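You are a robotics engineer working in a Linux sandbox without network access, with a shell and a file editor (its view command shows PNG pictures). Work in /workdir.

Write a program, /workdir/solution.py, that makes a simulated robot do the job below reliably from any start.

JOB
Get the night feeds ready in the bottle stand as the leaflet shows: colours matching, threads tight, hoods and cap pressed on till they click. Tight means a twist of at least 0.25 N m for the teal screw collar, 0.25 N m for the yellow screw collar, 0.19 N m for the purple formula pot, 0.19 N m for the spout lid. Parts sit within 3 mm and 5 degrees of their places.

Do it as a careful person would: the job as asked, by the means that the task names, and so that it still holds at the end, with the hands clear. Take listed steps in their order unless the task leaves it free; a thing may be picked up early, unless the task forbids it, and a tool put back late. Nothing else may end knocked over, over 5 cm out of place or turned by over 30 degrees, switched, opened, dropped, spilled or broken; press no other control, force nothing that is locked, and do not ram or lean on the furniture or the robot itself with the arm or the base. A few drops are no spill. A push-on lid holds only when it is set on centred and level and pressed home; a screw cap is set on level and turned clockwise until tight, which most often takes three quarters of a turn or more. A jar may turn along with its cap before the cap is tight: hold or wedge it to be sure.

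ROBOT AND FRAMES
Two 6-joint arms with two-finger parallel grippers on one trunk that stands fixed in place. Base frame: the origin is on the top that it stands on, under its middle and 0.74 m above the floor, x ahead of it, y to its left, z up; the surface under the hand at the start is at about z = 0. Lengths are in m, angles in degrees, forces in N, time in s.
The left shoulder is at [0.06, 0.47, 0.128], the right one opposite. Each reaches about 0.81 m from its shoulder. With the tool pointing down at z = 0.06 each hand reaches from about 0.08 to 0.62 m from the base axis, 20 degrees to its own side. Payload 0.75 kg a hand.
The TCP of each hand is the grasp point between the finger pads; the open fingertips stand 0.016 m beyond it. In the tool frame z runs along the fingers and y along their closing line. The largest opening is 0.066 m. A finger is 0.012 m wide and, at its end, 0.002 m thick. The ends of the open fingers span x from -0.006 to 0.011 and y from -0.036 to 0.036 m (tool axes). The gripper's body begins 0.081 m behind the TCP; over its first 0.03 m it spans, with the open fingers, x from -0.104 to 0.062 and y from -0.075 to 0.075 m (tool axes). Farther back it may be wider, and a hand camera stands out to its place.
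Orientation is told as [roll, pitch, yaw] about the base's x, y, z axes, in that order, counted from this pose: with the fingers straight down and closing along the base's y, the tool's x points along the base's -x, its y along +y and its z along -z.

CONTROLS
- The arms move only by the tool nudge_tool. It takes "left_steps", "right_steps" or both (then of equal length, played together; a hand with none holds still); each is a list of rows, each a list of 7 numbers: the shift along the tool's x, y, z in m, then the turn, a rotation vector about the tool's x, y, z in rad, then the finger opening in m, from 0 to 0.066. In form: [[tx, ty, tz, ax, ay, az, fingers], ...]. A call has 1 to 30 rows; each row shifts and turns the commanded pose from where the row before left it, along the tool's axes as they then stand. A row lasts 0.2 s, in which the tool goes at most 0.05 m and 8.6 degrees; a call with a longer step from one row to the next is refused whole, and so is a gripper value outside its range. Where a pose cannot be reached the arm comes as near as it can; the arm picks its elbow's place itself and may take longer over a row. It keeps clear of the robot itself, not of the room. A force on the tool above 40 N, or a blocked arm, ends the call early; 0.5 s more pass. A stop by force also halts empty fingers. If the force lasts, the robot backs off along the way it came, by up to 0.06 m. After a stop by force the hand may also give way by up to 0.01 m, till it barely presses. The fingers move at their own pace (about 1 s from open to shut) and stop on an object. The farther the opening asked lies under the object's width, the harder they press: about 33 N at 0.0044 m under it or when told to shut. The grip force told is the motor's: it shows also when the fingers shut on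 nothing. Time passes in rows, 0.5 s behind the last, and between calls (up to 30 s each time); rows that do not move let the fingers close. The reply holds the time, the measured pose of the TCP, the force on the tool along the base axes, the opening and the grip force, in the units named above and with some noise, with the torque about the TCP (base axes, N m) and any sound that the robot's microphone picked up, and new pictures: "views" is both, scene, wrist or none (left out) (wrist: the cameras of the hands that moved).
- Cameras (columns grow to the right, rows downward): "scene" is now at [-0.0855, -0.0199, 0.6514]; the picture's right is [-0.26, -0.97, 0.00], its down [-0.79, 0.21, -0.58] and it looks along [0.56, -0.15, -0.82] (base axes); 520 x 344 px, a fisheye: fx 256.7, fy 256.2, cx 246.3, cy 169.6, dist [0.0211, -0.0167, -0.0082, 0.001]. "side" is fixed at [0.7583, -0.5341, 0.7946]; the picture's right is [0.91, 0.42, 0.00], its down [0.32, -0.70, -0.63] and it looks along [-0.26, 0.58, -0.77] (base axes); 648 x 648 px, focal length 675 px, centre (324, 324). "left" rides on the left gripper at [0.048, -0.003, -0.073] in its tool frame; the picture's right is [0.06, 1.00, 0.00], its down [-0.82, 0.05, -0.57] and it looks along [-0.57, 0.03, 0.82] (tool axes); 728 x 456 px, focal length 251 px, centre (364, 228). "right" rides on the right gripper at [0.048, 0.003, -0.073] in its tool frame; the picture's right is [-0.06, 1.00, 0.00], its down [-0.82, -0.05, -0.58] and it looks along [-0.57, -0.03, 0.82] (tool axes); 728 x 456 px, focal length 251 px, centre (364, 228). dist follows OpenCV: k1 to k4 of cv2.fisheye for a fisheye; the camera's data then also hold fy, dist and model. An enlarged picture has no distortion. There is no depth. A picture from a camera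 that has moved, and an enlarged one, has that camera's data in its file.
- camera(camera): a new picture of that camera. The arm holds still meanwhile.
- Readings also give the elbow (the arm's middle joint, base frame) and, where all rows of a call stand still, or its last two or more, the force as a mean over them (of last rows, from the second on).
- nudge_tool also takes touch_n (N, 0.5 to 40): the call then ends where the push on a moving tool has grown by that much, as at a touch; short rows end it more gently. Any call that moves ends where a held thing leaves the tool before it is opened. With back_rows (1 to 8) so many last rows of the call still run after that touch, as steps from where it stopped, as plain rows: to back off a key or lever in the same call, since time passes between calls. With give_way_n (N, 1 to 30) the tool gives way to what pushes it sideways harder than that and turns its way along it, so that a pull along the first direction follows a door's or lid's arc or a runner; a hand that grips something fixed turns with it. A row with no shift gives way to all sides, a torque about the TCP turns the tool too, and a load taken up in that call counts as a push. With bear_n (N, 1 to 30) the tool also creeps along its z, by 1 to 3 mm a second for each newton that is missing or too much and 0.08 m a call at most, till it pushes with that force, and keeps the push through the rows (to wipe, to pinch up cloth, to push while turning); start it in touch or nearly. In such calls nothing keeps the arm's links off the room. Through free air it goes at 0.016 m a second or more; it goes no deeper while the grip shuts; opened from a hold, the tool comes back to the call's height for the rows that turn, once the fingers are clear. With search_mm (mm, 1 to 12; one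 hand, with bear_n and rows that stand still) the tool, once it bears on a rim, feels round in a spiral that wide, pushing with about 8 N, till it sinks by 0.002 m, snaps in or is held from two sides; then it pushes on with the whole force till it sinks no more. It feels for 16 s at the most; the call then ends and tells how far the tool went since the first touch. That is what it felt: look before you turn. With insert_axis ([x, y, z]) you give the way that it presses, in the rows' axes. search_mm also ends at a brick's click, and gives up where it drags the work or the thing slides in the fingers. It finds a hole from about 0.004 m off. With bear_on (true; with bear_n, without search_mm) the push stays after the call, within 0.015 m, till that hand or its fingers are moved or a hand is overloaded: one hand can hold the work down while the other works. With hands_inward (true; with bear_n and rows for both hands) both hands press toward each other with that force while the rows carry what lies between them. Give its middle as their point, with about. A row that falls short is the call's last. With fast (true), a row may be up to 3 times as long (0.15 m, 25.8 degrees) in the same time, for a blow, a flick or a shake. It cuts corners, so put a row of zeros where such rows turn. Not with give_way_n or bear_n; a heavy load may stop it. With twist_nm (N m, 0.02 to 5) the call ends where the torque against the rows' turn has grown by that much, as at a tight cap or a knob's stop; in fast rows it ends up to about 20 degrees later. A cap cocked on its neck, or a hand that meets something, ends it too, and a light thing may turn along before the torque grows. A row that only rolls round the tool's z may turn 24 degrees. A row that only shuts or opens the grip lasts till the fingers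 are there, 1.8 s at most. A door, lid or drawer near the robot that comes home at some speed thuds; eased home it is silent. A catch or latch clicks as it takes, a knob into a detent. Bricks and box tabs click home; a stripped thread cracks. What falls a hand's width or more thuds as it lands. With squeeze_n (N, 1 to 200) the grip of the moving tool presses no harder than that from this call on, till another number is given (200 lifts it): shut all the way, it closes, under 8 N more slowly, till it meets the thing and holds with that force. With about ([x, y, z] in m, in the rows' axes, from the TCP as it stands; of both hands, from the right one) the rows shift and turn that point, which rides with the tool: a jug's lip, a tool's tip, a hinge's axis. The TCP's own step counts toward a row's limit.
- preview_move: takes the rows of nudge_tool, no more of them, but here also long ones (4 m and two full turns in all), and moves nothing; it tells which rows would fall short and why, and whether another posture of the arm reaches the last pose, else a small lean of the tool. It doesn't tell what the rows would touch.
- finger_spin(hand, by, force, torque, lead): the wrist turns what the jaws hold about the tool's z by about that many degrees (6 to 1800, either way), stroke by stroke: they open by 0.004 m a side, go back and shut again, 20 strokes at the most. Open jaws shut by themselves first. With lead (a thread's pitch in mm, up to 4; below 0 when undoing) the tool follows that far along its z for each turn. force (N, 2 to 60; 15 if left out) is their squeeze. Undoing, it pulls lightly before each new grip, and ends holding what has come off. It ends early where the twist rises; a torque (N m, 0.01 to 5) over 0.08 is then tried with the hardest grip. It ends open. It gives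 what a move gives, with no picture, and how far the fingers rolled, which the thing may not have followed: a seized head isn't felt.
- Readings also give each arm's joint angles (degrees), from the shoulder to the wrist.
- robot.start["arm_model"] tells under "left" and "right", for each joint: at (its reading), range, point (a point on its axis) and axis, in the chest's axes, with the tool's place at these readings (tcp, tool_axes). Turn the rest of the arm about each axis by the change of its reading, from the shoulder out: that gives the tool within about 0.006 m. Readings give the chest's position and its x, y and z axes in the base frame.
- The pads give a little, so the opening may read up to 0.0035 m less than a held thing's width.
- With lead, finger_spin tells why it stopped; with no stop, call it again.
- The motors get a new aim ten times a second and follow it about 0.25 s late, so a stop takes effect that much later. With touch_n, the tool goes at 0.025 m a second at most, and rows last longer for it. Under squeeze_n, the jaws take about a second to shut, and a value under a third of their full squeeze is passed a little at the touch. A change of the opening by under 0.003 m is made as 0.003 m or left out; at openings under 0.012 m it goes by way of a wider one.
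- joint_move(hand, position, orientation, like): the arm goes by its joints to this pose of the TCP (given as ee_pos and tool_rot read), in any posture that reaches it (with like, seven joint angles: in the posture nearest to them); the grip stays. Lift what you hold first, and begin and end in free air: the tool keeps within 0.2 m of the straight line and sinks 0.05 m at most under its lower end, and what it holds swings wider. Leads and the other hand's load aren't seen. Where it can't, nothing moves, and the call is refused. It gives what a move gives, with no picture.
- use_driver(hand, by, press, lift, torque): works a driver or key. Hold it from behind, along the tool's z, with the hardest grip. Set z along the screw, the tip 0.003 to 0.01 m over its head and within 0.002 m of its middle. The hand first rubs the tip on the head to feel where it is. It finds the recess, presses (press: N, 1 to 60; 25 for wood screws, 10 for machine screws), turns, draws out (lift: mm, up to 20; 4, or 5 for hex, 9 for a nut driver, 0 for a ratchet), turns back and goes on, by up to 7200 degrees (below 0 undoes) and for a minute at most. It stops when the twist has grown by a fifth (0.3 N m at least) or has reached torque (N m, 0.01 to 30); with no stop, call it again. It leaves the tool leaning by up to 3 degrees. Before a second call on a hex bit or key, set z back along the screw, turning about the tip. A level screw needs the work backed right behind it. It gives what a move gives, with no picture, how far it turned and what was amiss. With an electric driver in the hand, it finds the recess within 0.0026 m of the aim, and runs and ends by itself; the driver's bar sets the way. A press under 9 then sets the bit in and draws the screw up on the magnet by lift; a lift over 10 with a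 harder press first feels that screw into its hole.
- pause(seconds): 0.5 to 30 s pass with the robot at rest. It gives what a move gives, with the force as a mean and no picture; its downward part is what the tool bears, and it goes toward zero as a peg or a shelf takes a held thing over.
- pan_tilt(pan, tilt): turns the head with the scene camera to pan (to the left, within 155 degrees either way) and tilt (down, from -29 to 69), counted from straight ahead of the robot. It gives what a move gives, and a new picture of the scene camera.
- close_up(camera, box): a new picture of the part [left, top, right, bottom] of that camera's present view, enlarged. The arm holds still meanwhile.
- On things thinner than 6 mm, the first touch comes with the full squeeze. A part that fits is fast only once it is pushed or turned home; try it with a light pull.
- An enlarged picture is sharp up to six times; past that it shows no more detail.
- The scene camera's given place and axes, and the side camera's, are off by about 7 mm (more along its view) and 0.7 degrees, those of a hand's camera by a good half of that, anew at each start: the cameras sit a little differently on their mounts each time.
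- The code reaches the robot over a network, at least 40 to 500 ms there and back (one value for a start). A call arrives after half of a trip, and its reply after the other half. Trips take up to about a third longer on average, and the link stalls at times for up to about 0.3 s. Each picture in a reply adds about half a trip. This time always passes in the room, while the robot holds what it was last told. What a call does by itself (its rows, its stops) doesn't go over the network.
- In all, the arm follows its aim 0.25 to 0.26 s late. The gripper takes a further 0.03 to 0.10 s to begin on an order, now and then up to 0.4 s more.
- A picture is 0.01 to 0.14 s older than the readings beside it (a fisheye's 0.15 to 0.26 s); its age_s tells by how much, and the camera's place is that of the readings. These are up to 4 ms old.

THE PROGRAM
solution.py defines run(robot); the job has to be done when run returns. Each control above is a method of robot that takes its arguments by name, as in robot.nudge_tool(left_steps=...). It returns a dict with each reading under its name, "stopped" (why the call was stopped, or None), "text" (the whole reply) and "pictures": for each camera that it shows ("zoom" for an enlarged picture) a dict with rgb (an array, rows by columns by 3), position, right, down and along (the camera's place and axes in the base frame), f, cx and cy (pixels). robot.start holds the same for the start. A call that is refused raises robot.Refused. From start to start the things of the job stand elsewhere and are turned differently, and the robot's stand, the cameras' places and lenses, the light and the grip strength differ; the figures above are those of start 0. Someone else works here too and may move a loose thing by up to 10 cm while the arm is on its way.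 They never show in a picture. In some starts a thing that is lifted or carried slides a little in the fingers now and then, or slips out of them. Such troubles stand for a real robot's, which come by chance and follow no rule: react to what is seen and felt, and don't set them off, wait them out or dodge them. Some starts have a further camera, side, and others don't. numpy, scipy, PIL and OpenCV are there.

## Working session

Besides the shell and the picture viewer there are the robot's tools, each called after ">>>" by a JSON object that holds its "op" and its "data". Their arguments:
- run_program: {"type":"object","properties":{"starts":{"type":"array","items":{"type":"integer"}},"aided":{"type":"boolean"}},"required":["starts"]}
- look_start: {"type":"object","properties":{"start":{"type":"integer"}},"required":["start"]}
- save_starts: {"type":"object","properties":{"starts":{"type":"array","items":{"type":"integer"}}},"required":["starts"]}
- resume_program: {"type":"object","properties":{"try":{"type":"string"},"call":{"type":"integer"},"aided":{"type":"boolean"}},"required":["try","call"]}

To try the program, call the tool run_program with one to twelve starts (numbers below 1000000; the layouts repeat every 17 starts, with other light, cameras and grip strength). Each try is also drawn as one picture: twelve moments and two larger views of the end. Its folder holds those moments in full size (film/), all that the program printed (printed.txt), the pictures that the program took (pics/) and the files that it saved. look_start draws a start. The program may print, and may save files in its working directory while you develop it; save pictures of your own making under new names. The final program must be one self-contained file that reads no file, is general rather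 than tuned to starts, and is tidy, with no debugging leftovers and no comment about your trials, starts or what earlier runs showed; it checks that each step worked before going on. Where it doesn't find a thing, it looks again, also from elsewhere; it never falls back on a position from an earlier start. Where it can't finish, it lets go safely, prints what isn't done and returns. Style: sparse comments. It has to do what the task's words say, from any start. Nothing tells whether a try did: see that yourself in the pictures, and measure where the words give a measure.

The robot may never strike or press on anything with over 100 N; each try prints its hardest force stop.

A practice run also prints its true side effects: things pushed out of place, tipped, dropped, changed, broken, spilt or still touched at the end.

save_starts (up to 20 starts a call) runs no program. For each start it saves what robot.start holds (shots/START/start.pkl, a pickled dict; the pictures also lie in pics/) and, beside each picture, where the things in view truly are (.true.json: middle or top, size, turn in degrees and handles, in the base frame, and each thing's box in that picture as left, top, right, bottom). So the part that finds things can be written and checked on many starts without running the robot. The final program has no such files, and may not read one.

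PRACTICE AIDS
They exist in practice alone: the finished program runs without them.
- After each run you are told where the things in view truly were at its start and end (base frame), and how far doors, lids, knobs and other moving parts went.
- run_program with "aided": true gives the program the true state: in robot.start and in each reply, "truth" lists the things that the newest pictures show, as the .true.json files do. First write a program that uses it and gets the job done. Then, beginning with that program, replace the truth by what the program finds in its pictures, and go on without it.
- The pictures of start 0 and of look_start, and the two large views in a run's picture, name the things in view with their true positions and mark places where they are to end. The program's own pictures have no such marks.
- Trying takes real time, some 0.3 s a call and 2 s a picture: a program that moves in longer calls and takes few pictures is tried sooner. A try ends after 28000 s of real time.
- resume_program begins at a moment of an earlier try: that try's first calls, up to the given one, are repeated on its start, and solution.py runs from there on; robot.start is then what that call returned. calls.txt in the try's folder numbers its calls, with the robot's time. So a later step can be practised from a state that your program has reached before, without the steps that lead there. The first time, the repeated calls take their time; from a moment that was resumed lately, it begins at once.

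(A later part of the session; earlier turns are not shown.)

View /workdir/runs/003_start11/pics/001_zoom.png

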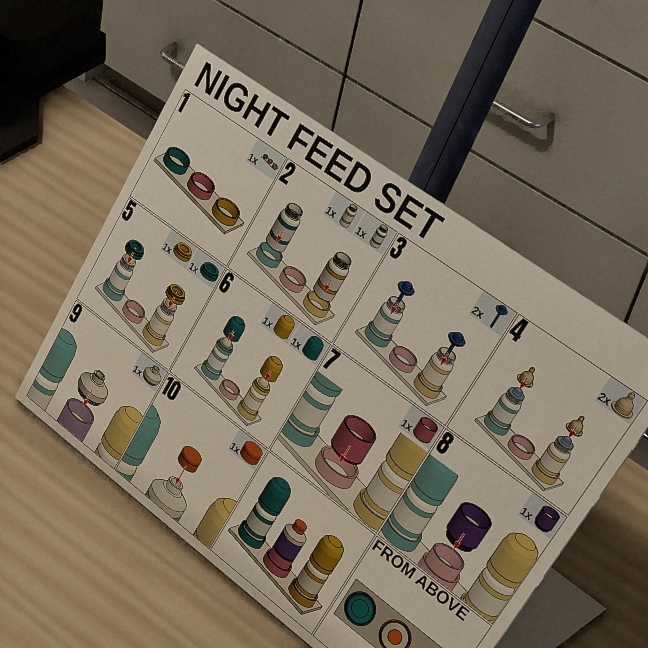

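```bash
cd /workdir; cat src/f_plan.py; cat src/b_shapes.py
```

```text
# ---------------------------------------------------------------- planning

FINGERTIP = MM * np.array([2.5, 0, 16])
BACK_OFF = 0.06
SPIN_STEP = 7.5 * DEG
SPINS = np.arange(48) * SPIN_STEP

# For each kind: how low the fingertips reach on it (mm), its width there (mm), and the least and
# greatest angle between the fingers and its axis.
HOLDS = {
    "bottle": [(89, 40, 0, 80), (58, 54, 20, 80), (36, 54, 50, 130)],
    "vent": [(74, 23, 0, 80), (67.5, 42, 90, 130), (28, 7.6, 55, 75), (38, 7.6, 80, 130)],
    "teat": [(4.5, 30.8, 0, 75), (-2, 42, 80, 130)],
    "collar": [(3, 55.4, 0, 70), (1, 55.4, 80, 180)],
    "hood": [(18, 56, 0, 70), (14, 56, 80, 180)],
    "base pot": [(22, 54, 0, 70)],
    "top pot": [(34, 54, 0, 70), (18, 54, 50, 70)],
    "lid": [(11.3, 54, 0, 70), (31.5, 20.8, 0, 50), (8, 54, 80, 180)],
    "cap": [(5, 28, 0, 70), (3, 28, 80, 180)],
}


class Grasp:
    """T is the tool's pose in the frame of the thing."""

    def __init__(self, low, width, angle, flipped):
        self.width, self.angle = width, angle
        self.opening = min(width + 20 * MM, 2.7 * width, OPEN)
        self.least = max(width - 8.5 * MM, width / 2)
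        R, s = lean(0, angle) @ rot_about(2, math.pi * flipped), math.sin(angle)
        self.T = pose(R, np.array([8 * MM * s, 0, low + 4.7 * MM * s]) - R @ FINGERTIP)
        self.merit = -abs(angle / DEG - 35) / 15 - 2 * flipped - (width > 0.05)


class Poke(Grasp):
    """Shut fingers whose lower tip is at this height on the thing's axis."""

    def __init__(self, height, angle):
        super().__init__(0, 0, angle, 0)
        self.T, self.opening = moved(self.T, UP * height - apply(self.T, FINGER_OUTLINE[2:3])[0]), 0.0


class Planner:
    def __init__(self, world, arms):
        self.world, self.arms = world, arms
        self.whim, self.dice = 0.0, np.random.default_rng(0)

    def grasps(self, thing):
        """Holds on the thing or on what is screwed to it, where nothing wider is in the way.
        The camera has to see a bottle's bands, which do not show from above."""
        tower, found = self.world.tower(thing), []
        for part, T in tower:
            if part is thing or part.fast and part.kind in ("collar", "top pot", "lid"):
                for low, width, least, most in HOLDS[part.kind]:
                    low, width = low * MM + T[2, 3], width * MM
                    if all(2 * other.shape.radius_at(low + up * MM - U[2, 3]) < width + MM
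                           for other, U in tower if other is not part for up in range(0, 26, 2)):
                        angles = [a for a in range(least, most + 1, 5) if a <= 80 or a % 10 == 0]
                        found += [Grasp(low, width, a * DEG, flipped) for a in angles for flipped in (0, 1)
                                  if not (flipped and a < 70 and thing.kind == "bottle")]
        return found

    def clearance(self, arm, q, gap, but=(), close=(), laden=False, alone=False):
        """For each row of q the distance from everything, up to 4 cm. Things named close may be
        grazed. Room is left for the leaflet on its easel and for clutter beyond the trays."""
        centres, radii = arm.spheres(q, gap, laden)
        x, y, z = np.moveaxis(centres, -1, 0)
        things = [(thing, self.world.where(thing)) for thing in self.world.known()]
        middle = np.mean([T[1, 3] for thing, T in things if thing.kind == "ring"] or [0.0])
        leaflet = np.max([0.89 * (x - 0.293 - 0.11 * np.abs(y) + 0.51 * z), z - 0.27,
                          np.abs(y - 0.025) - 0.285], 0)
        clutter = np.maximum(z - 0.065, 0.47 - np.abs(y - middle))
        floor = z - np.where(radii < 4 * MM, TRAY_FLOOR - 4 * MM, 6 * MM)
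        room = np.minimum(np.min([leaflet, clutter, floor], 0) - radii, 0.04)
        for thing, T in things:
            if thing not in but and thing.root().holder is not arm:
                points = apply(inv(T), centres)
                near = norm(points - thing.shape.middle) < thing.shape.bound + radii + 0.04
                distance = thing.shape.distance(points[near]) - radii[np.nonzero(near)[1]]
                room[near] = np.minimum(room[near], distance + 8 * MM * (thing in close))
        if alone:
            return room.min(1)
        return np.minimum(room.min(1), self.apart((centres, radii), arm.other, arm.other.q, arm.other.gap) - 5 * MM)

    def apart(self, spheres, arm, q, gap):
        """For each pose of the spheres their distance from an arm."""
        (centres, radii), (theirs, sizes) = spheres, arm.spheres(q[None], gap)
        distance = np.full(centres.shape[:2], 0.1)
        near = norm(centres - theirs[0].mean(0)) < 0.45
        distance[near] = (cdist(centres[near], theirs[0]) - sizes).min(1) - radii[np.nonzero(near)[1]]
        return distance.min(1)

    def table(self, arm, thing, T, grasps, rise):
        """How good each grasp is at each spin, for the thing at T and raised; -inf where unfit.
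        After a setback some whim is added, so that the next attempt differs."""
        tower, close = [part for part, _ in self.world.tower(thing)], self.world.column(T)
        merit = np.full((len(grasps), len(SPINS)), -np.inf)
        for row, grasp in zip(merit, grasps):
            tools = spun(T, SPINS) @ grasp.T
            q = arm.solve(np.stack([tools, along(tools, -BACK_OFF / 2), along(tools, -BACK_OFF)]
                                   + [moved(tools, UP * rise * share) for share in (0.5, 1) if rise]))
            slack = leeway(q).min(0)
            fit = np.nonzero((slack > 0) & (np.abs(q - q[0]).max((0, 2)) < 60 * DEG))[0]
            if len(fit):
                room = self.clearance(arm, q[:, fit].reshape(-1, 6), grasp.opening, tower, close, alone=True)
                room = room.reshape(len(q), -1).min(0) / MM
                ease = (np.minimum(slack[fit] / DEG, 16) / 3 - np.abs(q[0, fit, 3:]).sum(1) / (90 * DEG)
                        - 8 * np.abs(tools[fit, 2, 1]))
                row[fit] = np.where(room > 1, 4 * np.log(np.clip(room, 1, 14)) + ease, -np.inf)
        whims = self.dice.normal(size=(len(grasps), 1)) + np.cos(3 * SPINS + self.dice.uniform(0, math.tau))
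        return merit + self.whim * whims

    def pairing(self, jar, jar_pose, cap, cap_pose):
        """The best way for one hand to hold the jar while the other swings the cap round: a merit,
        arm, grasp and spin for either hand, and the angle of the swing."""
        holds = [Grasp(low * MM, width * MM, angle * DEG, 0) for low, width, _, _ in HOLDS[jar.kind]
                 if width == 54 and low < jar.shape.height / MM - 18 for angle in (50, 60, 70, 80)]
        low, width, _, _ = HOLDS[cap.kind][0]
        turns = [Grasp(low * MM, width * MM, angle * DEG, 0) for angle in range(20, 51, 5)]
        best = (-np.inf, None, None, 0)
        for holder, turner in (self.arms, self.arms[::-1]):
            holding, turning = self.table(holder, jar, jar_pose, holds, 0), self.table(turner, cap, cap_pose, turns, 0)
            hands = [turner.spheres(turner.solve(spun(cap_pose, SPINS[row > 0]) @ grasp.T), OPEN)
                     for grasp, row in zip(turns, turning)]
            for i, j in zip(*np.unravel_index(np.argsort(-holding, None)[:24], holding.shape)):
                if holding[i, j] < 5:
                    break
                q = holder.solve(spun(jar_pose, SPINS[j]) @ holds[i].T)
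                for grasp, row, hand in zip(turns, turning.copy(), hands):
                    row[row > 0] = np.minimum(row[row > 0], self.apart(hand, holder, q, OPEN) / MM - 6)
                    worst = row
                    for steps in range(1, 17):
                        worst = np.minimum(worst, np.roll(row, steps))
                        merit = min(worst.max(), 12) + 0.5 * holding[i, j] + 6 * math.log(steps) + grasp.merit
                        if worst.max() > 4 and steps > 3 and merit > best[0]:
                            best = (merit, (holder, holds[i], SPINS[j]), (turner, grasp, SPINS[worst.argmax()]),
                                    steps * SPIN_STEP)
        return best

    def stretch(self, a, b, level):
        """Joint angles from a to b; with level, the tool takes the shortest turn."""
        shares = np.linspace(0, 1, 2 + int(mileage(np.array([a, b]))[-1] / 0.015))
        if not level:
            return a + shares[:, None] * (b - a)
        A, B = [pose(rot_about(2, -q[0])) @ fk(q) for q in (a, b)]
        return ik(pose(rot_about(2, a[0] + shares * (b[0] - a[0]))) @ blend(A, B, shares))

    def route(self, arm, goal, gap, margin):
        """A clear path to these joint angles, or None. Pots and loose towers stay upright on it."""
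        thing, ends = arm.held, np.array([arm.q, goal])
        laden = thing is not None
        upright = laden and ("pot" in thing.kind or len(self.world.tower(thing)) > 1)
        most_tilt = tilt_of(arm.tool(ends) @ thing.T).max() + 10 * DEG if upright else None
        end_room = np.minimum(self.clearance(arm, ends, gap, laden=laden), margin) - 2 * MM
        end_slack = min(leeway(ends).min(), 0) - 6 * DEG

        def fits(q):
            tools = arm.tool(q)
            far = norm(tools[:, None, :3, 3] - arm.tool(ends)[:, :3, 3])
            needed = np.minimum((end_room + 7 * margin * far).min(1), margin)
            good = (leeway(q) > end_slack) & (self.clearance(arm, q, gap, laden=laden) > needed)
            return good & (tilt_of(tools @ thing.T) < most_tilt) if upright else good

        def link(a, b):
            for level in (True, False):
                path = self.stretch(a, b, level)
                if np.abs(np.diff(path, axis=0)).max() < 14 * DEG and fits(path).all():
                    return path
            return None

        def detours(q):
            T, waist = fk(q), rot_about(2, q[0])
            shifts = [waist @ [-back, aside, up] for up in (0.03, 0.07, 0.13, 0.2) for back in (0, 0.06, 0.14)
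                      for aside in (0, -0.08, 0.08)]
            shifts += [-back * T[:3, 2] + UP * up for back in (0.04, 0.09) for up in (0, 0.05)]
            turned = [pose(rot_about(2, turn) @ T[:3, :3], T[:3, 3]) for turn in (0, -0.7, 0.7)]
            q = ik(np.array([moved(V, shift) for V in turned for shift in shifts]))
            return q[(leeway(q) > 0) & fits(q)]

        direct = link(*ends)
        if direct is not None:
            return direct
        nodes = np.vstack([ends, detours(arm.q), detours(goal)])
        tips, links = fk(nodes)[:, :3, 3], {}
        cost = np.maximum(cdist(tips, tips), 0.2 * cdist(nodes, nodes, "chebyshev")) + 0.04
        while len(links) < 700:
            total, before = dijkstra(cost, indices=0, return_predecessors=True)
            if total[1] == np.inf:
                break
            legs = [(before[1], 1)]
            while legs[0][0]:
                legs.insert(0, (before[legs[0][0]], legs[0][0]))
            for i, j in legs:
                if (i, j) not in links:
                    links[i, j] = link(nodes[i], nodes[j])
                cost[i, j] = np.inf if links[i, j] is None else 0.7 * cost[i, j]
            if all(links[leg] is not None for leg in legs):
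                return np.vstack([links[leg] for leg in legs])
        return None
# ---------------------------------------------------------------- the parts

class Shape:
    """A solid of revolution. Its rows (radius mm, height mm, flags) run outward along the foot,
    up the outside and in over the top. 'e' marks a visible crease, 'v' an edge too vague to
    go by; 'x' gives the following strip another colour than the part's."""

    def __init__(self, rows):
        self.points = MM * np.array([row[:2] for row in rows], float)
        flags = [row[2] if len(row) > 2 else "" for row in rows]
        self.crease = np.array(["e" in f for f in flags])
        self.vague = np.array(["v" in f for f in flags])
        self.own = np.array(["x" not in f for f in flags[:-1]])
        step = np.diff(self.points, axis=0)
        self.length = norm(step)
        self.normal = np.c_[step[:, 1], -step[:, 0]] / self.length[:, None]
        self.radius, self.height = self.points.max(0)
        self.middle = UP * self.height / 2
        self.bound = math.hypot(self.radius, self.height / 2)
        outer = self.normal[:, 0] > 1e-3
        low, high = self.points[:-1][outer], self.points[1:][outer]
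        self.drums = np.c_[np.maximum(low[:, 0], high[:, 0]), low[:, 1], high[:, 1]]
        levels = np.r_[0.0, np.linspace(0, self.height, 2 + int(self.height / 0.02)),
                       self.drums[self.drums[:, 0].argmax(), 1]]
        radii = [self.radius_at(z) for z in levels]
        radii[0] /= 2
        a = np.arange(10) * math.pi / 5
        self.skin = np.vstack([np.c_[r * np.cos(a), r * np.sin(a), z + 0 * a]
                               for r, z in zip(radii, levels)])

    def radius_at(self, z):
        r, low, high = self.drums.T
        return r[(low - MM <= z) & (z <= high + MM)].max(initial=0)

    def distance(self, points):
        """Signed distance of points (own frame) from the filled solid."""
        r, z = norm(points[:, :2])[:, None], points[:, 2:]
        radius, low, high = self.drums.T
        dr, dz = r - radius, np.maximum(low - z, z - high)
        outside = np.hypot(np.maximum(dr, 0), np.maximum(dz, 0))
        return (outside + np.minimum(np.maximum(dr, dz), 0)).min(1)

    def cast(self, eye, rays):
        """Depth and strip of the nearest hit of each ray (own frame)."""
        p, (nr, nz) = self.points[:-1], self.normal.T
        k = nr * p[:, 0] + nz * (p[:, 1] - eye[2])
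        dx, dy, dz = rays[:, 0:1], rays[:, 1:2], rays[:, 2:3]
        a = nr ** 2 * (dx * dx + dy * dy) - (nz * dz) ** 2
        b = nr ** 2 * (dx * eye[0] + dy * eye[1]) + k * nz * dz
        c = nr ** 2 * (eye[:2] @ eye[:2]) - k ** 2
        with np.errstate(all="ignore"):
            root = np.where(np.abs(nr) < 1e-6, 0.0, np.sqrt(b * b - a * c))
            t = np.stack([(-b - root) / a, (-b + root) / a])
            x, y, z = eye[0] + t * dx, eye[1] + t * dy, eye[2] + t * dz - p[:, 1]
            r = np.hypot(x, y)
            run, off = z * nr - (r - p[:, 0]) * nz, z * nz + (r - p[:, 0]) * nr
            hit = ((t > 0) & (run >= 0) & (run <= self.length) & (np.abs(off) < 1e-6)
                   & (nr * (x * dx + y * dy) + nz * dz * r < 0))
        t = np.where(hit, t, np.inf).min(0)
        return t.min(1), t.argmin(1)

    def edges(self, eye, step):
        """Points and tangents of the outline and the creases as seen from the eye (own frame)."""
        p, n = self.points, self.normal
        rho, phi = max(norm(eye[:2]), 1e-6), math.atan2(eye[1], eye[0])
        facing = n[:, 1] * (eye[2] - p[:-1, 1]) - n[:, 0] * p[:-1, 0]
        points, tangents = [], []
        for i, (r, z) in enumerate(p):
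            before, after = max(i - 1, 0), min(i, len(n) - 1)
            if r < 1e-4 or self.vague[i] or not (self.own[before] or self.own[after]):
                continue
            count = max(12, int(2 * math.pi * r / step))
            a = (np.arange(count) + 0.5) * 2 * math.pi / count
            f0, f1 = [n[k, 0] * rho * np.cos(a) + facing[k] for k in (before, after)]
            convex = n[before, 0] * n[after, 1] - n[before, 1] * n[after, 0] > -1e-9
            keep = (f0 * f1 < 0) & convex
            if self.crease[i] or self.own[before] != self.own[after]:
                keep |= (f0 > 0) & (f1 > 0)
            a = a[keep] + phi
            points.append(np.c_[r * np.cos(a), r * np.sin(a), z + 0 * a])
            tangents.append(np.c_[-np.sin(a), np.cos(a), 0 * a])
        for i in np.nonzero((n[:, 0] > 1e-3) & self.own)[0]:
            cosine, count = -facing[i] / (n[i, 0] * rho), int(self.length[i] / step + 0.6)
            if abs(cosine) >= 1 or count == 0:
                continue
            r, z = (p[i] + (np.arange(count)[:, None] + 0.5) / count * (p[i + 1] - p[i])).T
            for a in (phi + math.acos(cosine), phi - math.acos(cosine)):
                c, s = math.cos(a), math.sin(a)
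                points.append(np.c_[r * c, r * s, z])
                tangents.append(np.tile([-n[i, 1] * c, -n[i, 1] * s, n[i, 0]], (count, 1)))
        return np.vstack(points), np.vstack(tangents)


SHAPES = {kind: Shape(rows) for kind, rows in {
    "ring": [(28, 0), (31.9, 0), (31.9, 19.6), (28.9, 19.6), (27.7, 18.4, "e"), (27.7, 0.1, "x"),
             (0, 0.1)],
    "peg": [(0, 0), (8, 0), (8, 35, "e"), (4.5, 35, "x"), (4.5, 1, "x"), (0, 1)],
    "bottle": [(0, 0, "x"), (24, 0, "x"), (27, 3, "x"), (27, 23.1), (27, 31.2, "x"), (27, 64.3),
               (27, 73.3, "x"), (27, 76, "x"), (25, 81, "x"), (20, 86, "x"), (20, 100, "x"),
               (18, 100, "x"), (18, 86, "x"), (0, 3)],
    "vent": [(0, 0), (2, 0), (3.8, 4), (3.8, 62), (14, 62), (16.5, 66), (16.5, 68.5), (21, 68.5),
             (21, 71), (11.5, 71), (11.5, 79.4), (9.9, 81), (0, 81)],
    "teat": [(12, 0), (21, 0), (21, 2.6), (15.4, 2.6), (15.4, 12.3), (13.6, 18.2), (7.4, 23.7),
             (5.1, 28.2), (5.1, 30.5), (5.8, 35.3), (3.5, 40), (0, 40)],
    "collar": [(22, 0), (27.7, 0), (27.7, 11.4), (24.4, 11.4), (24.4, 19, "e"), (16.1, 19, "e"),
               (16.1, 17)],
    "hood": [(25, 0), (28, 0), (28, 32.4), (25.4, 45.1), (18.1, 52.3), (13, 53.5), (0, 54)],
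    "base pot": [(0, 0), (27, 0), (27, 42, "e"), (24.7, 42, "e"), (24.7, 20, "xv"), (0, 27)],
    "top pot": [(0, 0, "x"), (23, 0, "x"), (23, 8, "x"), (27, 8.1), (27, 50, "e"), (24.5, 50, "e"),
                (24.5, 29, "xv"), (0, 35)],
    "lid": [(0, 0, "x"), (23, 0, "x"), (23, 8, "x"), (27, 8.1), (27, 18.2, "e"), (18.7, 24.6),
            (10.4, 31), (10.4, 38, "e"), (7.5, 38, "e"), (7.5, 28)],
    "cap": [(11, 0), (14, 0), (14, 14.4), (12.6, 16), (0, 16)],
}.items()}

# What each kind sits on, and the height of its foot over that one's (mm): where it may first
# touch, where it comes to rest, and where it is when screwed or pressed home.
SEATS = {kind: (below, touch * MM, rest * MM, home * MM) for kind, below, touch, rest, home in [
    ("bottle", "ring", 19.6, 0, 0), ("vent", "bottle", 38, 31.5, 31.5), ("teat", "vent", 81, 71, 71),
    ("collar", "bottle", 105, 94, 88), ("hood", "collar", 19, 12.3, 11.2),
    ("base pot", "ring", 19.6, 0, 0), ("top pot", "base pot", 42, 38, 34),
    ("lid", "top pot", 50, 46, 42), ("cap", "lid", 38, 30, 28)]}
PITCH = 3 * MM

# Windows of hue (middle, half width), saturation and brightness, with the trays at grey 110.
COLOURS = {
    "teal": (181, 20, 0.33, 2, 22, 999), "yellow": (43.5, 9, 0.55, 2, 40, 999),
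    "pink": (351, 18, 0.30, 0.85, 30, 999), "purple": (274, 32, 0.25, 2, 20, 999),
    "orange": (24, 8, 0.66, 2, 50, 999), "blue": (214, 16, 0.40, 2, 25, 999),
    "cream": (46, 7, 0.16, 0.47, 70, 999), "white": (0, 999, -1, 0.17, 135, 999),
    "grey": (0, 999, -1, 0.19, -99, 150), "shaded cream": (42, 14, 0.10, 0.62, 40, 999),
    "shaded white": (0, 999, -1, 0.30, 40, 999), "wood": (33, 12, 0.22, 0.7, 30, 999),
    "shaded teal": (184, 30, 0.14, 2, 2, 999), "shaded purple": (270, 45, 0.13, 2, 2, 999),
    "shaded yellow": (45, 12, 0.42, 2, 12, 999), "shaded pink": (348, 24, 0.18, 0.9, 10, 999),
    "shaded blue": (214, 22, 0.25, 2, 5, 999), "shaded orange": (22, 11, 0.5, 2, 15, 999),
}
```

```bash
cd /workdir; cat src/d_world.py; cat dev/dry.py
```

```text
# ---------------------------------------------------------------- where things are

TRAY_FLOOR, STAND_FLOOR = 0.004, 0.0124
UNMATCHED = ("vent", "teat", "top pot", "lid", "cap")
WORK_AREA = np.array([[0.27, -0.56], [0.72, 0.60]])
TABLE_GRID = np.mgrid[0.3:0.5:0.005, -0.36:0.36:0.005, 0:1][..., 0].transpose(1, 2, 0)


def uncertainty(pivot, across, along, tilt):
    """Covariance of a pose in its own frame, tilting about the pivot."""
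    lever = np.eye(6)
    lever[:3, 3:] = np.cross(np.eye(3), pivot)
    return lever @ np.diag(np.array([across, across, along, tilt, tilt, 0.0]) ** 2) @ lever.T


def lying_tilt(shape):
    """The tilt at which a shape lies on its side, and how high its origin then is."""
    tilts = DEG * np.arange(60, 136)[:, None]
    r, z = shape.points.T
    sink = (r * np.sin(tilts) - z * np.cos(tilts)).max(1)
    low = np.argmin(sink + 0.5 * shape.height * np.cos(tilts[:, 0]))
    return tilts[low, 0], sink[low]


class Thing:
    """T is the pose of its foot in the frame of its holder: an arm, a thing below it, or the base.
    seen is the share of its edges that the last picture showed, or zero."""

    def __init__(self, world, kind, colour):
        self.kind, self.colour, self.shape = kind, colour, SHAPES[kind]
        self.name = f"{colour} {kind}"
        self.below, self.touch, self.rest, self.home = SEATS.get(kind, (None, 0, 0, 0))
        self.at = world.allot(np.zeros(6))
        self.T = self.holder = self.seat = None
        self.seen, self.turned, self.missed, self.fast = 0.0, 0.0, False, False
        world.things.append(self)

    def place(self, x):
        T = self.T @ motion(x[..., self.at])
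        return self.holder.place(x) @ T if self.holder else T

    def states(self):
        return np.r_[self.at, self.holder.states()] if self.holder else self.at

    def root(self):
        return self.holder.root() if isinstance(self.holder, Thing) else self

    def gripped(self):
        return self.root().holder is not None

    def fits(self, seat):
        return seat.kind == self.below and (seat.colour == self.colour or self.kind in UNMATCHED)

    def pivot(self):
        """Where it tilts: between the fingers, or else about its middle."""
        in_hand = self.holder and self.root() is self
        return UP * apply(inv(self.T), FINGER_OUTLINE[1:2])[0] if in_hand else self.shape.middle

    def rests(self, fallen):
        """Poses that the thing may have on the table, at x = y = 0."""
        if self.kind == "ring":
            return [pose(p=UP * STAND_FLOOR)]
        poses = [pose(p=UP * TRAY_FLOOR)]
        if fallen or self.kind == "vent":
            tilt, height = lying_tilt(self.shape)
            poses += [pose(rot_about(2, a) @ rot_about(1, tilt), UP * (height + TRAY_FLOOR))
                      for a in np.arange(24) * math.pi / 12]
        if fallen and self.kind != "bottle":
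            poses.append(pose(rot_about(1, math.pi), UP * (self.shape.height + TRAY_FLOOR)))
        return poses


class World:
    """A Kalman filter over the poses of the things and the errors of the arms and cameras."""

    def __init__(self):
        self.x, self.P, self.things = np.zeros(0), np.zeros((0, 0)), []
        self.wood = np.full(TABLE_GRID.shape[:2], 0.8)

    def allot(self, sigmas, mean=0.0):
        at = len(self.x) + np.arange(len(sigmas))
        self.x, self.P = np.pad(self.x, (0, len(at))), np.pad(self.P, (0, len(at)))
        self.x[at], self.P[at, at] = mean, np.square(sigmas)
        return at

    def put(self, thing, T, spread, holder=None):
        thing.T, thing.holder, thing.missed = T, holder, False
        self.P[thing.at], self.P[:, thing.at] = 0, 0
        self.P[np.ix_(thing.at, thing.at)] = spread

    def loosen(self, thing, across, along, tilt):
        self.P[np.ix_(thing.at, thing.at)] += uncertainty(thing.pivot(), across, along, tilt)

    def fade(self, at, sigmas, kept):
        self.x[at] *= kept
        self.P[at] *= kept
        self.P[:, at] *= kept
        self.P[at, at] += (1 - kept ** 2) * np.square(sigmas)

    def where(self, thing):
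        return thing.place(self.x)

    def known(self):
        return [thing for thing in self.things if thing.T is not None]

    def tower(self, thing):
        """The thing and all that sits on it, with their poses in its frame."""
        return [(thing, np.eye(4))] + [(top, part.T @ T) for part in self.known() if part.holder is thing
                                       for top, T in self.tower(part)]

    def column(self, T):
        return [thing for thing in self.known() if norm((self.where(thing) - T)[:2, 3]) < 0.02]

    def sits(self, thing, seat):
        T = inv(self.where(seat)) @ self.where(thing)
        return (norm(T[:2, 3]) < 4 * MM and tilt_of(T) < 6 * DEG
                and thing.home - 3.5 * MM < T[2, 3] < thing.rest + 3.5 * MM)

    def attach(self, thing, seat):
        """From now on the thing goes where its seat goes; a jar in its ring stays free."""
        thing.seat = seat
        if seat.kind != "ring":
            x, y, z = (inv(self.where(seat)) @ self.where(thing))[:3, 3]
            T = pose(p=(x / 3, y / 3, np.clip(z, thing.home - MM, thing.rest + MM)))
            self.put(thing, T, uncertainty(np.zeros(3), 0.5 * MM, 0.5 * MM, 0.3 * DEG), seat)

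    def detach(self, thing, doubt):
        """The thing is on its own again; just over the table or a ring's floor, it stands level."""
        T, spread = self.where(thing), uncertainty(thing.shape.middle, doubt, doubt, 1.3 * DEG * doubt / MM)
        floor = STAND_FLOOR * any(other.kind == "ring" for other in self.column(T))
        if abs(T[2, 3] - floor) < 5 * MM and tilt_of(T) < 6 * DEG and thing.kind != "vent":
            T = spun_like(pose(p=np.r_[T[:2, 3], floor]), T)
            spread = uncertainty(np.zeros(3), doubt, 0.4 * MM, 0.1 * DEG)
        self.put(thing, T, spread)
        thing.seat = None

    def relative(self, picture, thing):
        """The thing's pose in the camera frame and its derivative by the state."""
        at = np.union1d(np.r_[picture.camera.at, picture.camera.swell], thing.states())
        x = np.tile(self.x, (len(at) + 1, 1))
        x[1 + np.arange(len(at)), at] += 1e-6
        A = inv(picture.view(x)) @ thing.place(x)
        middle = A[:, :3, :3] @ thing.shape.middle + A[:, :3, 3]
        pixels = picture.f * thing.shape.radius / norm(middle[0])
        A = moved(A, -middle * x[:, picture.camera.swell] / pixels)
        G = np.zeros((6, len(self.x)))
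        G[:, at] = offset(inv(A[0]) @ A[1:]).T / 1e-6
        return A[0], G

    def bodies(self, picture, but=()):
        view = inv(picture.view(self.x))
        bodies = [(thing, view @ self.where(thing)) for thing in self.known() if thing not in but]
        return [(thing, A) for thing, A in bodies if in_view(picture, thing.shape, A)]

    @staticmethod
    def fit_error(picture, thing, A):
        """What a fit to edges gets wrong however many edges it has. A gripped teat is squashed."""
        shape, squashed = thing.shape, thing.kind == "teat" and thing.gripped() and thing.root() is thing
        sight = shape.middle - inv(A)[:3, 3]
        across = (0.8 if squashed else 0.2) * MM + 0.25 * norm(sight) / picture.f
        spread = uncertainty(shape.middle, across, across, 0.4 * DEG + across / shape.bound)
        spread[:3, :3] += np.outer(sight, sight) * (0.003 + 0.7 * across / shape.radius) ** 2
        return spread

    def correct(self, picture, sightings, x0, P0):
        for _ in range(3):
            info, pull = np.zeros_like(P0), np.zeros_like(x0)
            for thing, sighting in sightings:
                A, G = self.relative(picture, thing)
                soften = np.linalg.inv(np.eye(6) + sighting.H @ self.fit_error(picture, thing, A))
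                error = G @ (self.x - x0) - offset(inv(sighting.A) @ A)
                info += G.T @ soften @ sighting.H @ G
                pull += G.T @ soften @ (sighting.g + sighting.H @ error)
            P = np.linalg.solve(np.eye(len(x0)) + P0 @ info, P0)
            self.x, self.P = x0 + P @ pull, (P + P.T) / 2

    def observe(self, picture, but=()):
        """Fits the things in view, the plainest first, and corrects the state by them."""
        def plainness(body):
            thing, A = body
            faint = thing.colour in ("grey", "cream", "white") or thing.gripped()
            return faint, norm(A[:3, 3]) / thing.shape.radius / picture.inside(picture.project(A[:3, 3])).clip(0.3)

        for thing in self.things:
            thing.seen = 0.0
        x0, P0, sightings = self.x.copy(), self.P.copy(), []
        for thing, A in sorted(self.bodies(picture, but), key=plainness):
            if thing.shape.radius * picture.f / norm(A[:3, 3]) < 9:
                continue
            A, G = self.relative(picture, thing)
            spread = G @ self.P @ G.T + self.fit_error(picture, thing, A)
            others = self.bodies(picture, but=[thing])
            for slack, needed in ((0.7, 0.45), (4.0, 0.58)):
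                rocks = thing.kind not in ("ring", "peg")
                loose = uncertainty(thing.pivot(), slack * MM, rocks * slack * MM / 2, rocks * 1.5 * slack * DEG)
                sighting = Sighting(picture, thing, A, spread + loose, others)
                if sighting.edges < 15 or sighting.support > needed:
                    break
            thing.sighting = sighting
            if sighting.edges < 15 or sighting.support <= needed:
                glare = thing.kind == "bottle" and abs(unit(inv(A)[:3, 3] - thing.shape.middle)[2]) > 0.8
                thing.missed |= sighting.edges > 40 and sighting.support < 0.3 and not glare
                continue
            shift = offset(inv(A) @ sighting.A)
            if shift @ np.linalg.solve(np.eye(6) + sighting.H @ spread, sighting.H @ shift) > 25:
                root = thing.root()
                if any(other.root() is root for other, _ in sightings):
                    continue
                P0[np.ix_(root.at, root.at)] += 2 * loose
            thing.seen, thing.missed = sighting.support, thing.missed and sighting.support < 0.6
            sightings.append((thing, sighting))
            self.correct(picture, sightings, x0, P0)
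        for thing in self.known():
            thing.T = thing.T @ motion(self.x[thing.at])
            self.x[thing.at] = 0

    def on_table(self, picture, thing, rest, pixel, level=0.5):
        """The resting pose, slid so that the axis at this share of the height shows at the pixel."""
        C = picture.view(self.x)
        ray = C[:3, :3] @ picture.rays(pixel)
        point = rest[:3, 2] * level * thing.shape.height + rest[:3, 3]
        return moved(rest, C[:3, 3] + ray * (point[2] - C[2, 3]) / min(ray[2], -1e-3) - point)

    def blobs(self, picture, thing, like, least, most):
        """Pixels of the patches of a mask that lie in the work area, off the stand, and have a fitting area."""
        _, _, sizes, centres = cv2.connectedComponentsWithStats((like > 0.5).astype(np.uint8))
        eye = picture.view(self.x)[:3, 3]
        stand = [self.where(ring)[:3, 3] for ring in self.known() if ring.kind == "ring" != thing.kind]
        for size, centre in zip(sizes[1:, cv2.CC_STAT_AREA], centres[1:]):
            spot = self.on_table(picture, thing, pose(), centre)[:3, 3]
            area = size * (norm(spot - eye) / picture.f / MM) ** 2
            if (least < area < most and np.all((spot[:2] > WORK_AREA[0]) & (spot[:2] < WORK_AREA[1]))
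                    and all(norm(spot - ring) > 0.065 for ring in stand)):
                yield centre

    def floor_under(self, picture, T, radius):
        """The height of the top around a thing, or None where tray and table both show."""
        a = np.arange(32) * math.pi / 16
        around = np.c_[T[:2, 3] + (radius + 8 * MM) * np.c_[np.cos(a), np.sin(a)], 0 * a]
        uv = picture.project(apply(inv(picture.view(self.x)), around))
        grey, wood = [picture.sample(picture.likeness(c), uv).sum() for c in ("grey", "wood")]
        return TRAY_FLOOR if grey > 2.5 * wood + 4 else 0.0 if wood > 4 * grey + 4 else None

    def map_table(self, picture):
        """Notes where a picture shows the bare wooden table, and where it does not."""
        points = apply(inv(picture.view(self.x)), TABLE_GRID.reshape(-1, 3))
        uv = picture.project(points)
        shown = picture.inside(uv) & (nearest_hits(picture.rays(uv), self.bodies(picture))[1] < 0)
        self.wood.flat[shown] = picture.sample(picture.likeness("wood"), uv[shown, None])[:, 0]

    def bare(self, points):
        cells = np.rint((points - TABLE_GRID[0, 0])[..., :2] / 0.005).astype(int)
        return self.wood[cells[..., 0], cells[..., 1]]

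    def unexplained(self, picture, like, others):
        uv = np.argwhere(like > 0.1)[:, ::-1]
        _, who, _ = nearest_hits(picture.rays(uv.astype(float)), others)
        taken = picture.covered.copy()
        taken[uv[who >= 0, 1], uv[who >= 0, 0]] = 1
        return like * (1 - cv2.dilate(taken, np.ones((3, 3))))

    def on_top(self, picture, thing, others, fallen):
        """Poses on the table or a tray that fit the picture's patches of the thing's colour."""
        view, shape = inv(picture.view(self.x)), thing.shape
        like = self.unexplained(picture, picture.likeness(thing.colour), others)
        for centre in self.blobs(picture, thing, like, 80, 12000):
            tried = []
            for rest in thing.rests(fallen):
                A = view @ self.on_table(picture, thing, rest, centre)
                if in_view(picture, shape, A):
                    score, shift = match_colour(picture, thing, A, others, 0.7 * shape.bound)
                    tried.append((score, rest, centre + shift))
            for score, rest, pixel in sorted(tried, key=lambda t: -t[0])[:3]:
                T = self.on_table(picture, thing, rest, pixel)
                if tilt_of(T) > 20 * DEG:
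                    likely = 1.0 if thing.kind == "vent" else 0.9
                    yield likely * score, T, uncertainty(shape.middle, 3 * MM, 3 * MM, 7 * DEG)
                    continue
                floor = STAND_FLOOR if thing.kind == "ring" else self.floor_under(picture, T, shape.radius)
                T = self.on_table(picture, thing, pose(p=UP * (2 * MM if floor is None else floor)), pixel)
                up, tilt = (2, 2) if floor is None or thing.kind == "vent" else (0.3, 0.1)
                yield score, T, uncertainty(shape.middle, 5 * MM, up * MM, tilt * DEG)

    def near_seats(self, picture, thing, others, fallen):
        """Poses of a thing that has gone astray: as before, or level or askew on a seat."""
        view, shape, poses = inv(picture.view(self.x)), thing.shape, [self.where(thing)]
        for seat in filter(thing.fits, self.known()):
            T = along(self.where(seat), thing.rest)
            poses += [T] + [along(T, 0.15 * shape.radius + shape.height / 2)
                            @ along(pose(rot(tilt * DEG * rot_about(2, a)[0])), -shape.height / 2)
                            for tilt, count in ((15, 6), (38, 10), (62, 14)) if fallen
                            for a in np.arange(count) * math.tau / count]
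        spread = uncertainty(shape.middle, 3 * MM, 2 * MM, (7 if fallen else 2) * DEG)
        tried = [(1.1 * match_colour(picture, thing, view @ T, others, 5 * MM)[0], T, spread)
                 for T in poses if in_view(picture, shape, view @ T)]
        return sorted(tried, key=lambda t: -t[0])[:10]

    def candidates(self, picture, thing, fallen):
        """Score, pose and covariance for each place where a picture may show the thing."""
        C, others = picture.view(self.x), self.bodies(picture, but=[part for part, _ in self.tower(thing)])
        for source in (self.on_top,) if thing.T is None else (self.on_top, self.near_seats):
            for score, T, spread in source(picture, thing, others, fallen):
                if score > 0.3:
                    sighting = Sighting(picture, thing, inv(C) @ T, spread, others)
                    whole = picture.inside(picture.project(apply(sighting.A, thing.shape.skin))).mean()
                    yield math.sqrt(score * sighting.support) * whole, C @ sighting.A, spread

    def astray(self):
        return [thing for thing in self.things if thing.kind != "peg" and not thing.fast
                and (thing.T is None or thing.missed)]

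    def search(self, pictures, fallen, needed):
        """Places the things gone astray that the pictures show, the surest first."""
        wanted, found = self.astray(), {}
        while wanted:
            for thing in wanted:
                if thing not in found:
                    found[thing] = max([c for p in pictures for c in self.candidates(p, thing, fallen)],
                                       key=lambda c: c[0], default=(0, pose(), None))
            thing = max(wanted, key=lambda t: found[t][0])
            score, T, spread = found[thing]
            if score < needed:
                break
            thing.score = score
            change = inv(T) @ self.where(thing) if thing.T is not None else None
            if change is not None and norm(change[:3, 3]) < 4 * MM and tilt_of(change) < 5 * DEG:
                self.loosen(thing, MM, MM, DEG)
                thing.missed = False
            else:
                self.put(thing, T, spread + uncertainty(thing.shape.middle, 0.01, 0, 0))
                thing.seat = None
            wanted.remove(thing)
            found = {other: best for other, best in found.items() if other.colour != thing.colour
                     and other.T is None and norm(best[1][:3, 3] - T[:3, 3]) > 0.12}

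    def find(self, pictures):
        """Brings the whole state up to date with the pictures, and notes what sits on what."""
        for picture in pictures:
            self.observe(picture, but=self.astray())
        for fallen, needed in ((False, 0.72), (True, 0.5)):
            before = self.astray()
            self.search(pictures, fallen, needed)
            for picture in pictures if self.astray() != before else []:
                self.observe(picture, but=self.astray())
        self.search_pegs(pictures)
        for picture in pictures:
            self.observe(picture)
        for thing in self.known():
            if thing.holder is None and not thing.missed:
                thing.seat = None
                for seat in filter(thing.fits, self.known()):
                    if self.sits(thing, seat):
                        self.attach(thing, seat)

    def search_pegs(self, pictures):
        """Pegs show by their dark bores, or by a vent that stands in them."""
        for peg in [thing for thing in self.things if thing.kind == "peg" and (thing.T is None or thing.missed)]:
            spread, rest = uncertainty(peg.shape.middle, 2 * MM, 0.3 * MM, 0.3 * DEG), pose(p=UP * TRAY_FLOOR)
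            found = [(1.0, moved(rest, self.where(vent)[:3, 3] * [1, 1, 0])) for vent in self.known()
                     if vent.kind == "vent" and vent.seat is None and tilt_of(self.where(vent)) < 15 * DEG]
            for picture in pictures:
                C, others, value = picture.view(self.x), self.bodies(picture), picture.hsv[..., 2]
                size = int(13 * MM * picture.f / norm(C[:3, 3] - [0.58, -0.2, 0.04])) | 1
                dip = cv2.morphologyEx(value, cv2.MORPH_BLACKHAT, np.ones((size, size)))
                bores = self.unexplained(picture, 1.0 * (dip > 40) * (value < 55), others)
                for centre in self.blobs(picture, peg, bores, 12, 110):
                    A = inv(C) @ self.on_table(picture, peg, rest, centre, 1.0)
                    sighting = Sighting(picture, peg, A, spread, others)
                    found.append((sighting.support, C @ sighting.A))
            taken = [self.where(other)[:3, 3] for other in self.known() if other.kind == "peg" and not other.missed]
            found = [(s, T) for s, T in found if s > 0.55 and all(0.06 < norm(T[:3, 3] - p) < 0.1 for p in taken)]
            if found:
                peg.score, T = max(found, key=lambda c: c[0])
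                self.put(peg, T, spread + uncertainty(peg.shape.middle, 0.01, 0, 0))


import sys,json,time,pickle
from sol import *
from logs import KIND
class FakeRobot:
    def __init__(s): s.start=pickle.load(open('/workdir/shots/0/start.pkl','rb'))
T=[0]
def dry_arm():
    def follow(s,path,speed,rest=2,**k):
        path=np.vstack([s.q,path]); s.q=path[-1]; T[0]+=mileage(path)[-1]/speed+1; 
        if leeway(path).min()<-6*DEG: print('   LIMIT',(path[leeway(path).argmin()]/DEG).round())
        if not s.held: s.gap=s.opening
        if k.get('wrench') is not None and k['wrench'][2]<-15: s.clicked=True
        return {'stopped':None}
    def look(s):
        for t in s.world.things: t.seen=True
    Arm.follow=follow; Arm.look=look; Arm.read=lambda s,r:r
    def grip(s,o,**k): s.opening=s.gap=o
    Arm.grip=grip
    def close_on(s,arm,thing,force): arm.gap=arm.grasp.width; arm.opening=0
    Hands.close_on=close_on; Hands.survey=lambda s:None; Hands.watch=lambda s,t:None; Arm.resync=lambda s:None
    def twist(s,p):
        low=[t for t in s.world.things if t.kind in TIGHT and t.holder and not t.fast and t.T[2,3]<t.home+.1*MM]
        return (-1 if s.held else 1)*bool(low)
    Arm.twist=twist
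def setup(n,dirs=None):
    job=Job(FakeRobot()); world,H=job.world,job.hands; tr=json.load(open(f'/workdir/shots/{n}/pics/000_scene.true.json'))['things']; D={}
    for a in H.arms: a.q=a.posture(*HOME); a.outlooks=2
    def add(k,c,T):
        t=[t for t in world.things if (t.kind,t.colour)==(k,c) and t.T is None][0]; world.put(t,T,np.zeros((6,6))); D.setdefault(k,[]).append(t); D[c+' '+k]=t
    for t in tr:
        c=np.array(t['centre'])
        if t['name']=='bottle stand':
            a=np.radians(t['yaw']); u=np.array([np.cos(a),np.sin(a),0])
            for k,col in ((-1,'teal'),(0,'pink'),(1,'yellow')): add('ring',col,pose(p=(c+k*.085*u)*[1,1,0]+UP*STAND_FLOOR))
        elif t['name'] in KIND:
            k,col=KIND[t['name']]; k={'pink':'base pot','purple':'top pot'}.get(k,k)
            R=np.eye(3) if t['tilt']<5 else rot_about(2,(t['yaw'] if dirs is None else dirs)*DEG)@rot_about(1,t['tilt']*DEG)
            add(k,col,pose(R,c-R@SHAPES[k].middle))
    pink=world.where(D['pink base pot'])[:2,3]; best=None
    for t,nom in [(x,(-39,80)) for x in D['teat']]+[(D['teal bottle'],(-117,0))]:
        v=(world.where(t)[:2,3]-pink)/MM; a=np.arctan2(v[1],v[0])-np.arctan2(nom[1],nom[0]); a=(a+np.pi)%math.tau-np.pi; e=abs(norm(v)-norm(np.array(nom)))
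        if abs(a)<.2 and (best is None or e<best[0]): best=(e,a)
    D['tray']=pose(rot_about(2,best[1]),np.r_[pink,0])
    for y in (80,160): add('peg','grey',pose(p=apply(D['tray'],np.array([[39,y,4]])*MM)[0]))
    return job,H,D
def verbose():
    pick,screw,press=Hands.pick,Hands.screw,Hands.press; plan=Hands.plan; last=[0]
    def p(s,thing,place): last[0]=plan(s,thing,place); return last[0]
    def pk(s,arm,thing,g,spin):
        r=last[0]; print(f"{thing.name.split()[-1]}:{r[1].hand[0]}{r[2].angle/DEG:.0f}w{r[2].width/MM:.0f}{'F' if r[2].T[2,0]>1e-6 else ''}({r[0]:.0f})",end=' ',flush=True); pick(s,arm,thing,g,spin)
    def sc(s,cap,jar,tw):
        r=s.planner.pairing(jar,s.world.where(jar),cap,s.world.where(cap)); print('[',*[f'{x[0].hand[0]}{x[1].angle/DEG:.0f}' for x in r[1:3] if x],round(r[3]/DEG),f'({r[0]:.0f})]',end=' '); screw(s,cap,jar,tw)
    Hands.plan,Hands.pick,Hands.screw=p,pk,sc
if __name__=='__main__':
    dry_arm(); verbose()
    for n in map(int,sys.argv[1:]):
        job,H,D=setup(n); T[0]=0; print('\n==',n); t0=time.time(); job.work(); job.report(); print('time',round(T[0]),round(time.time()-t0))
```

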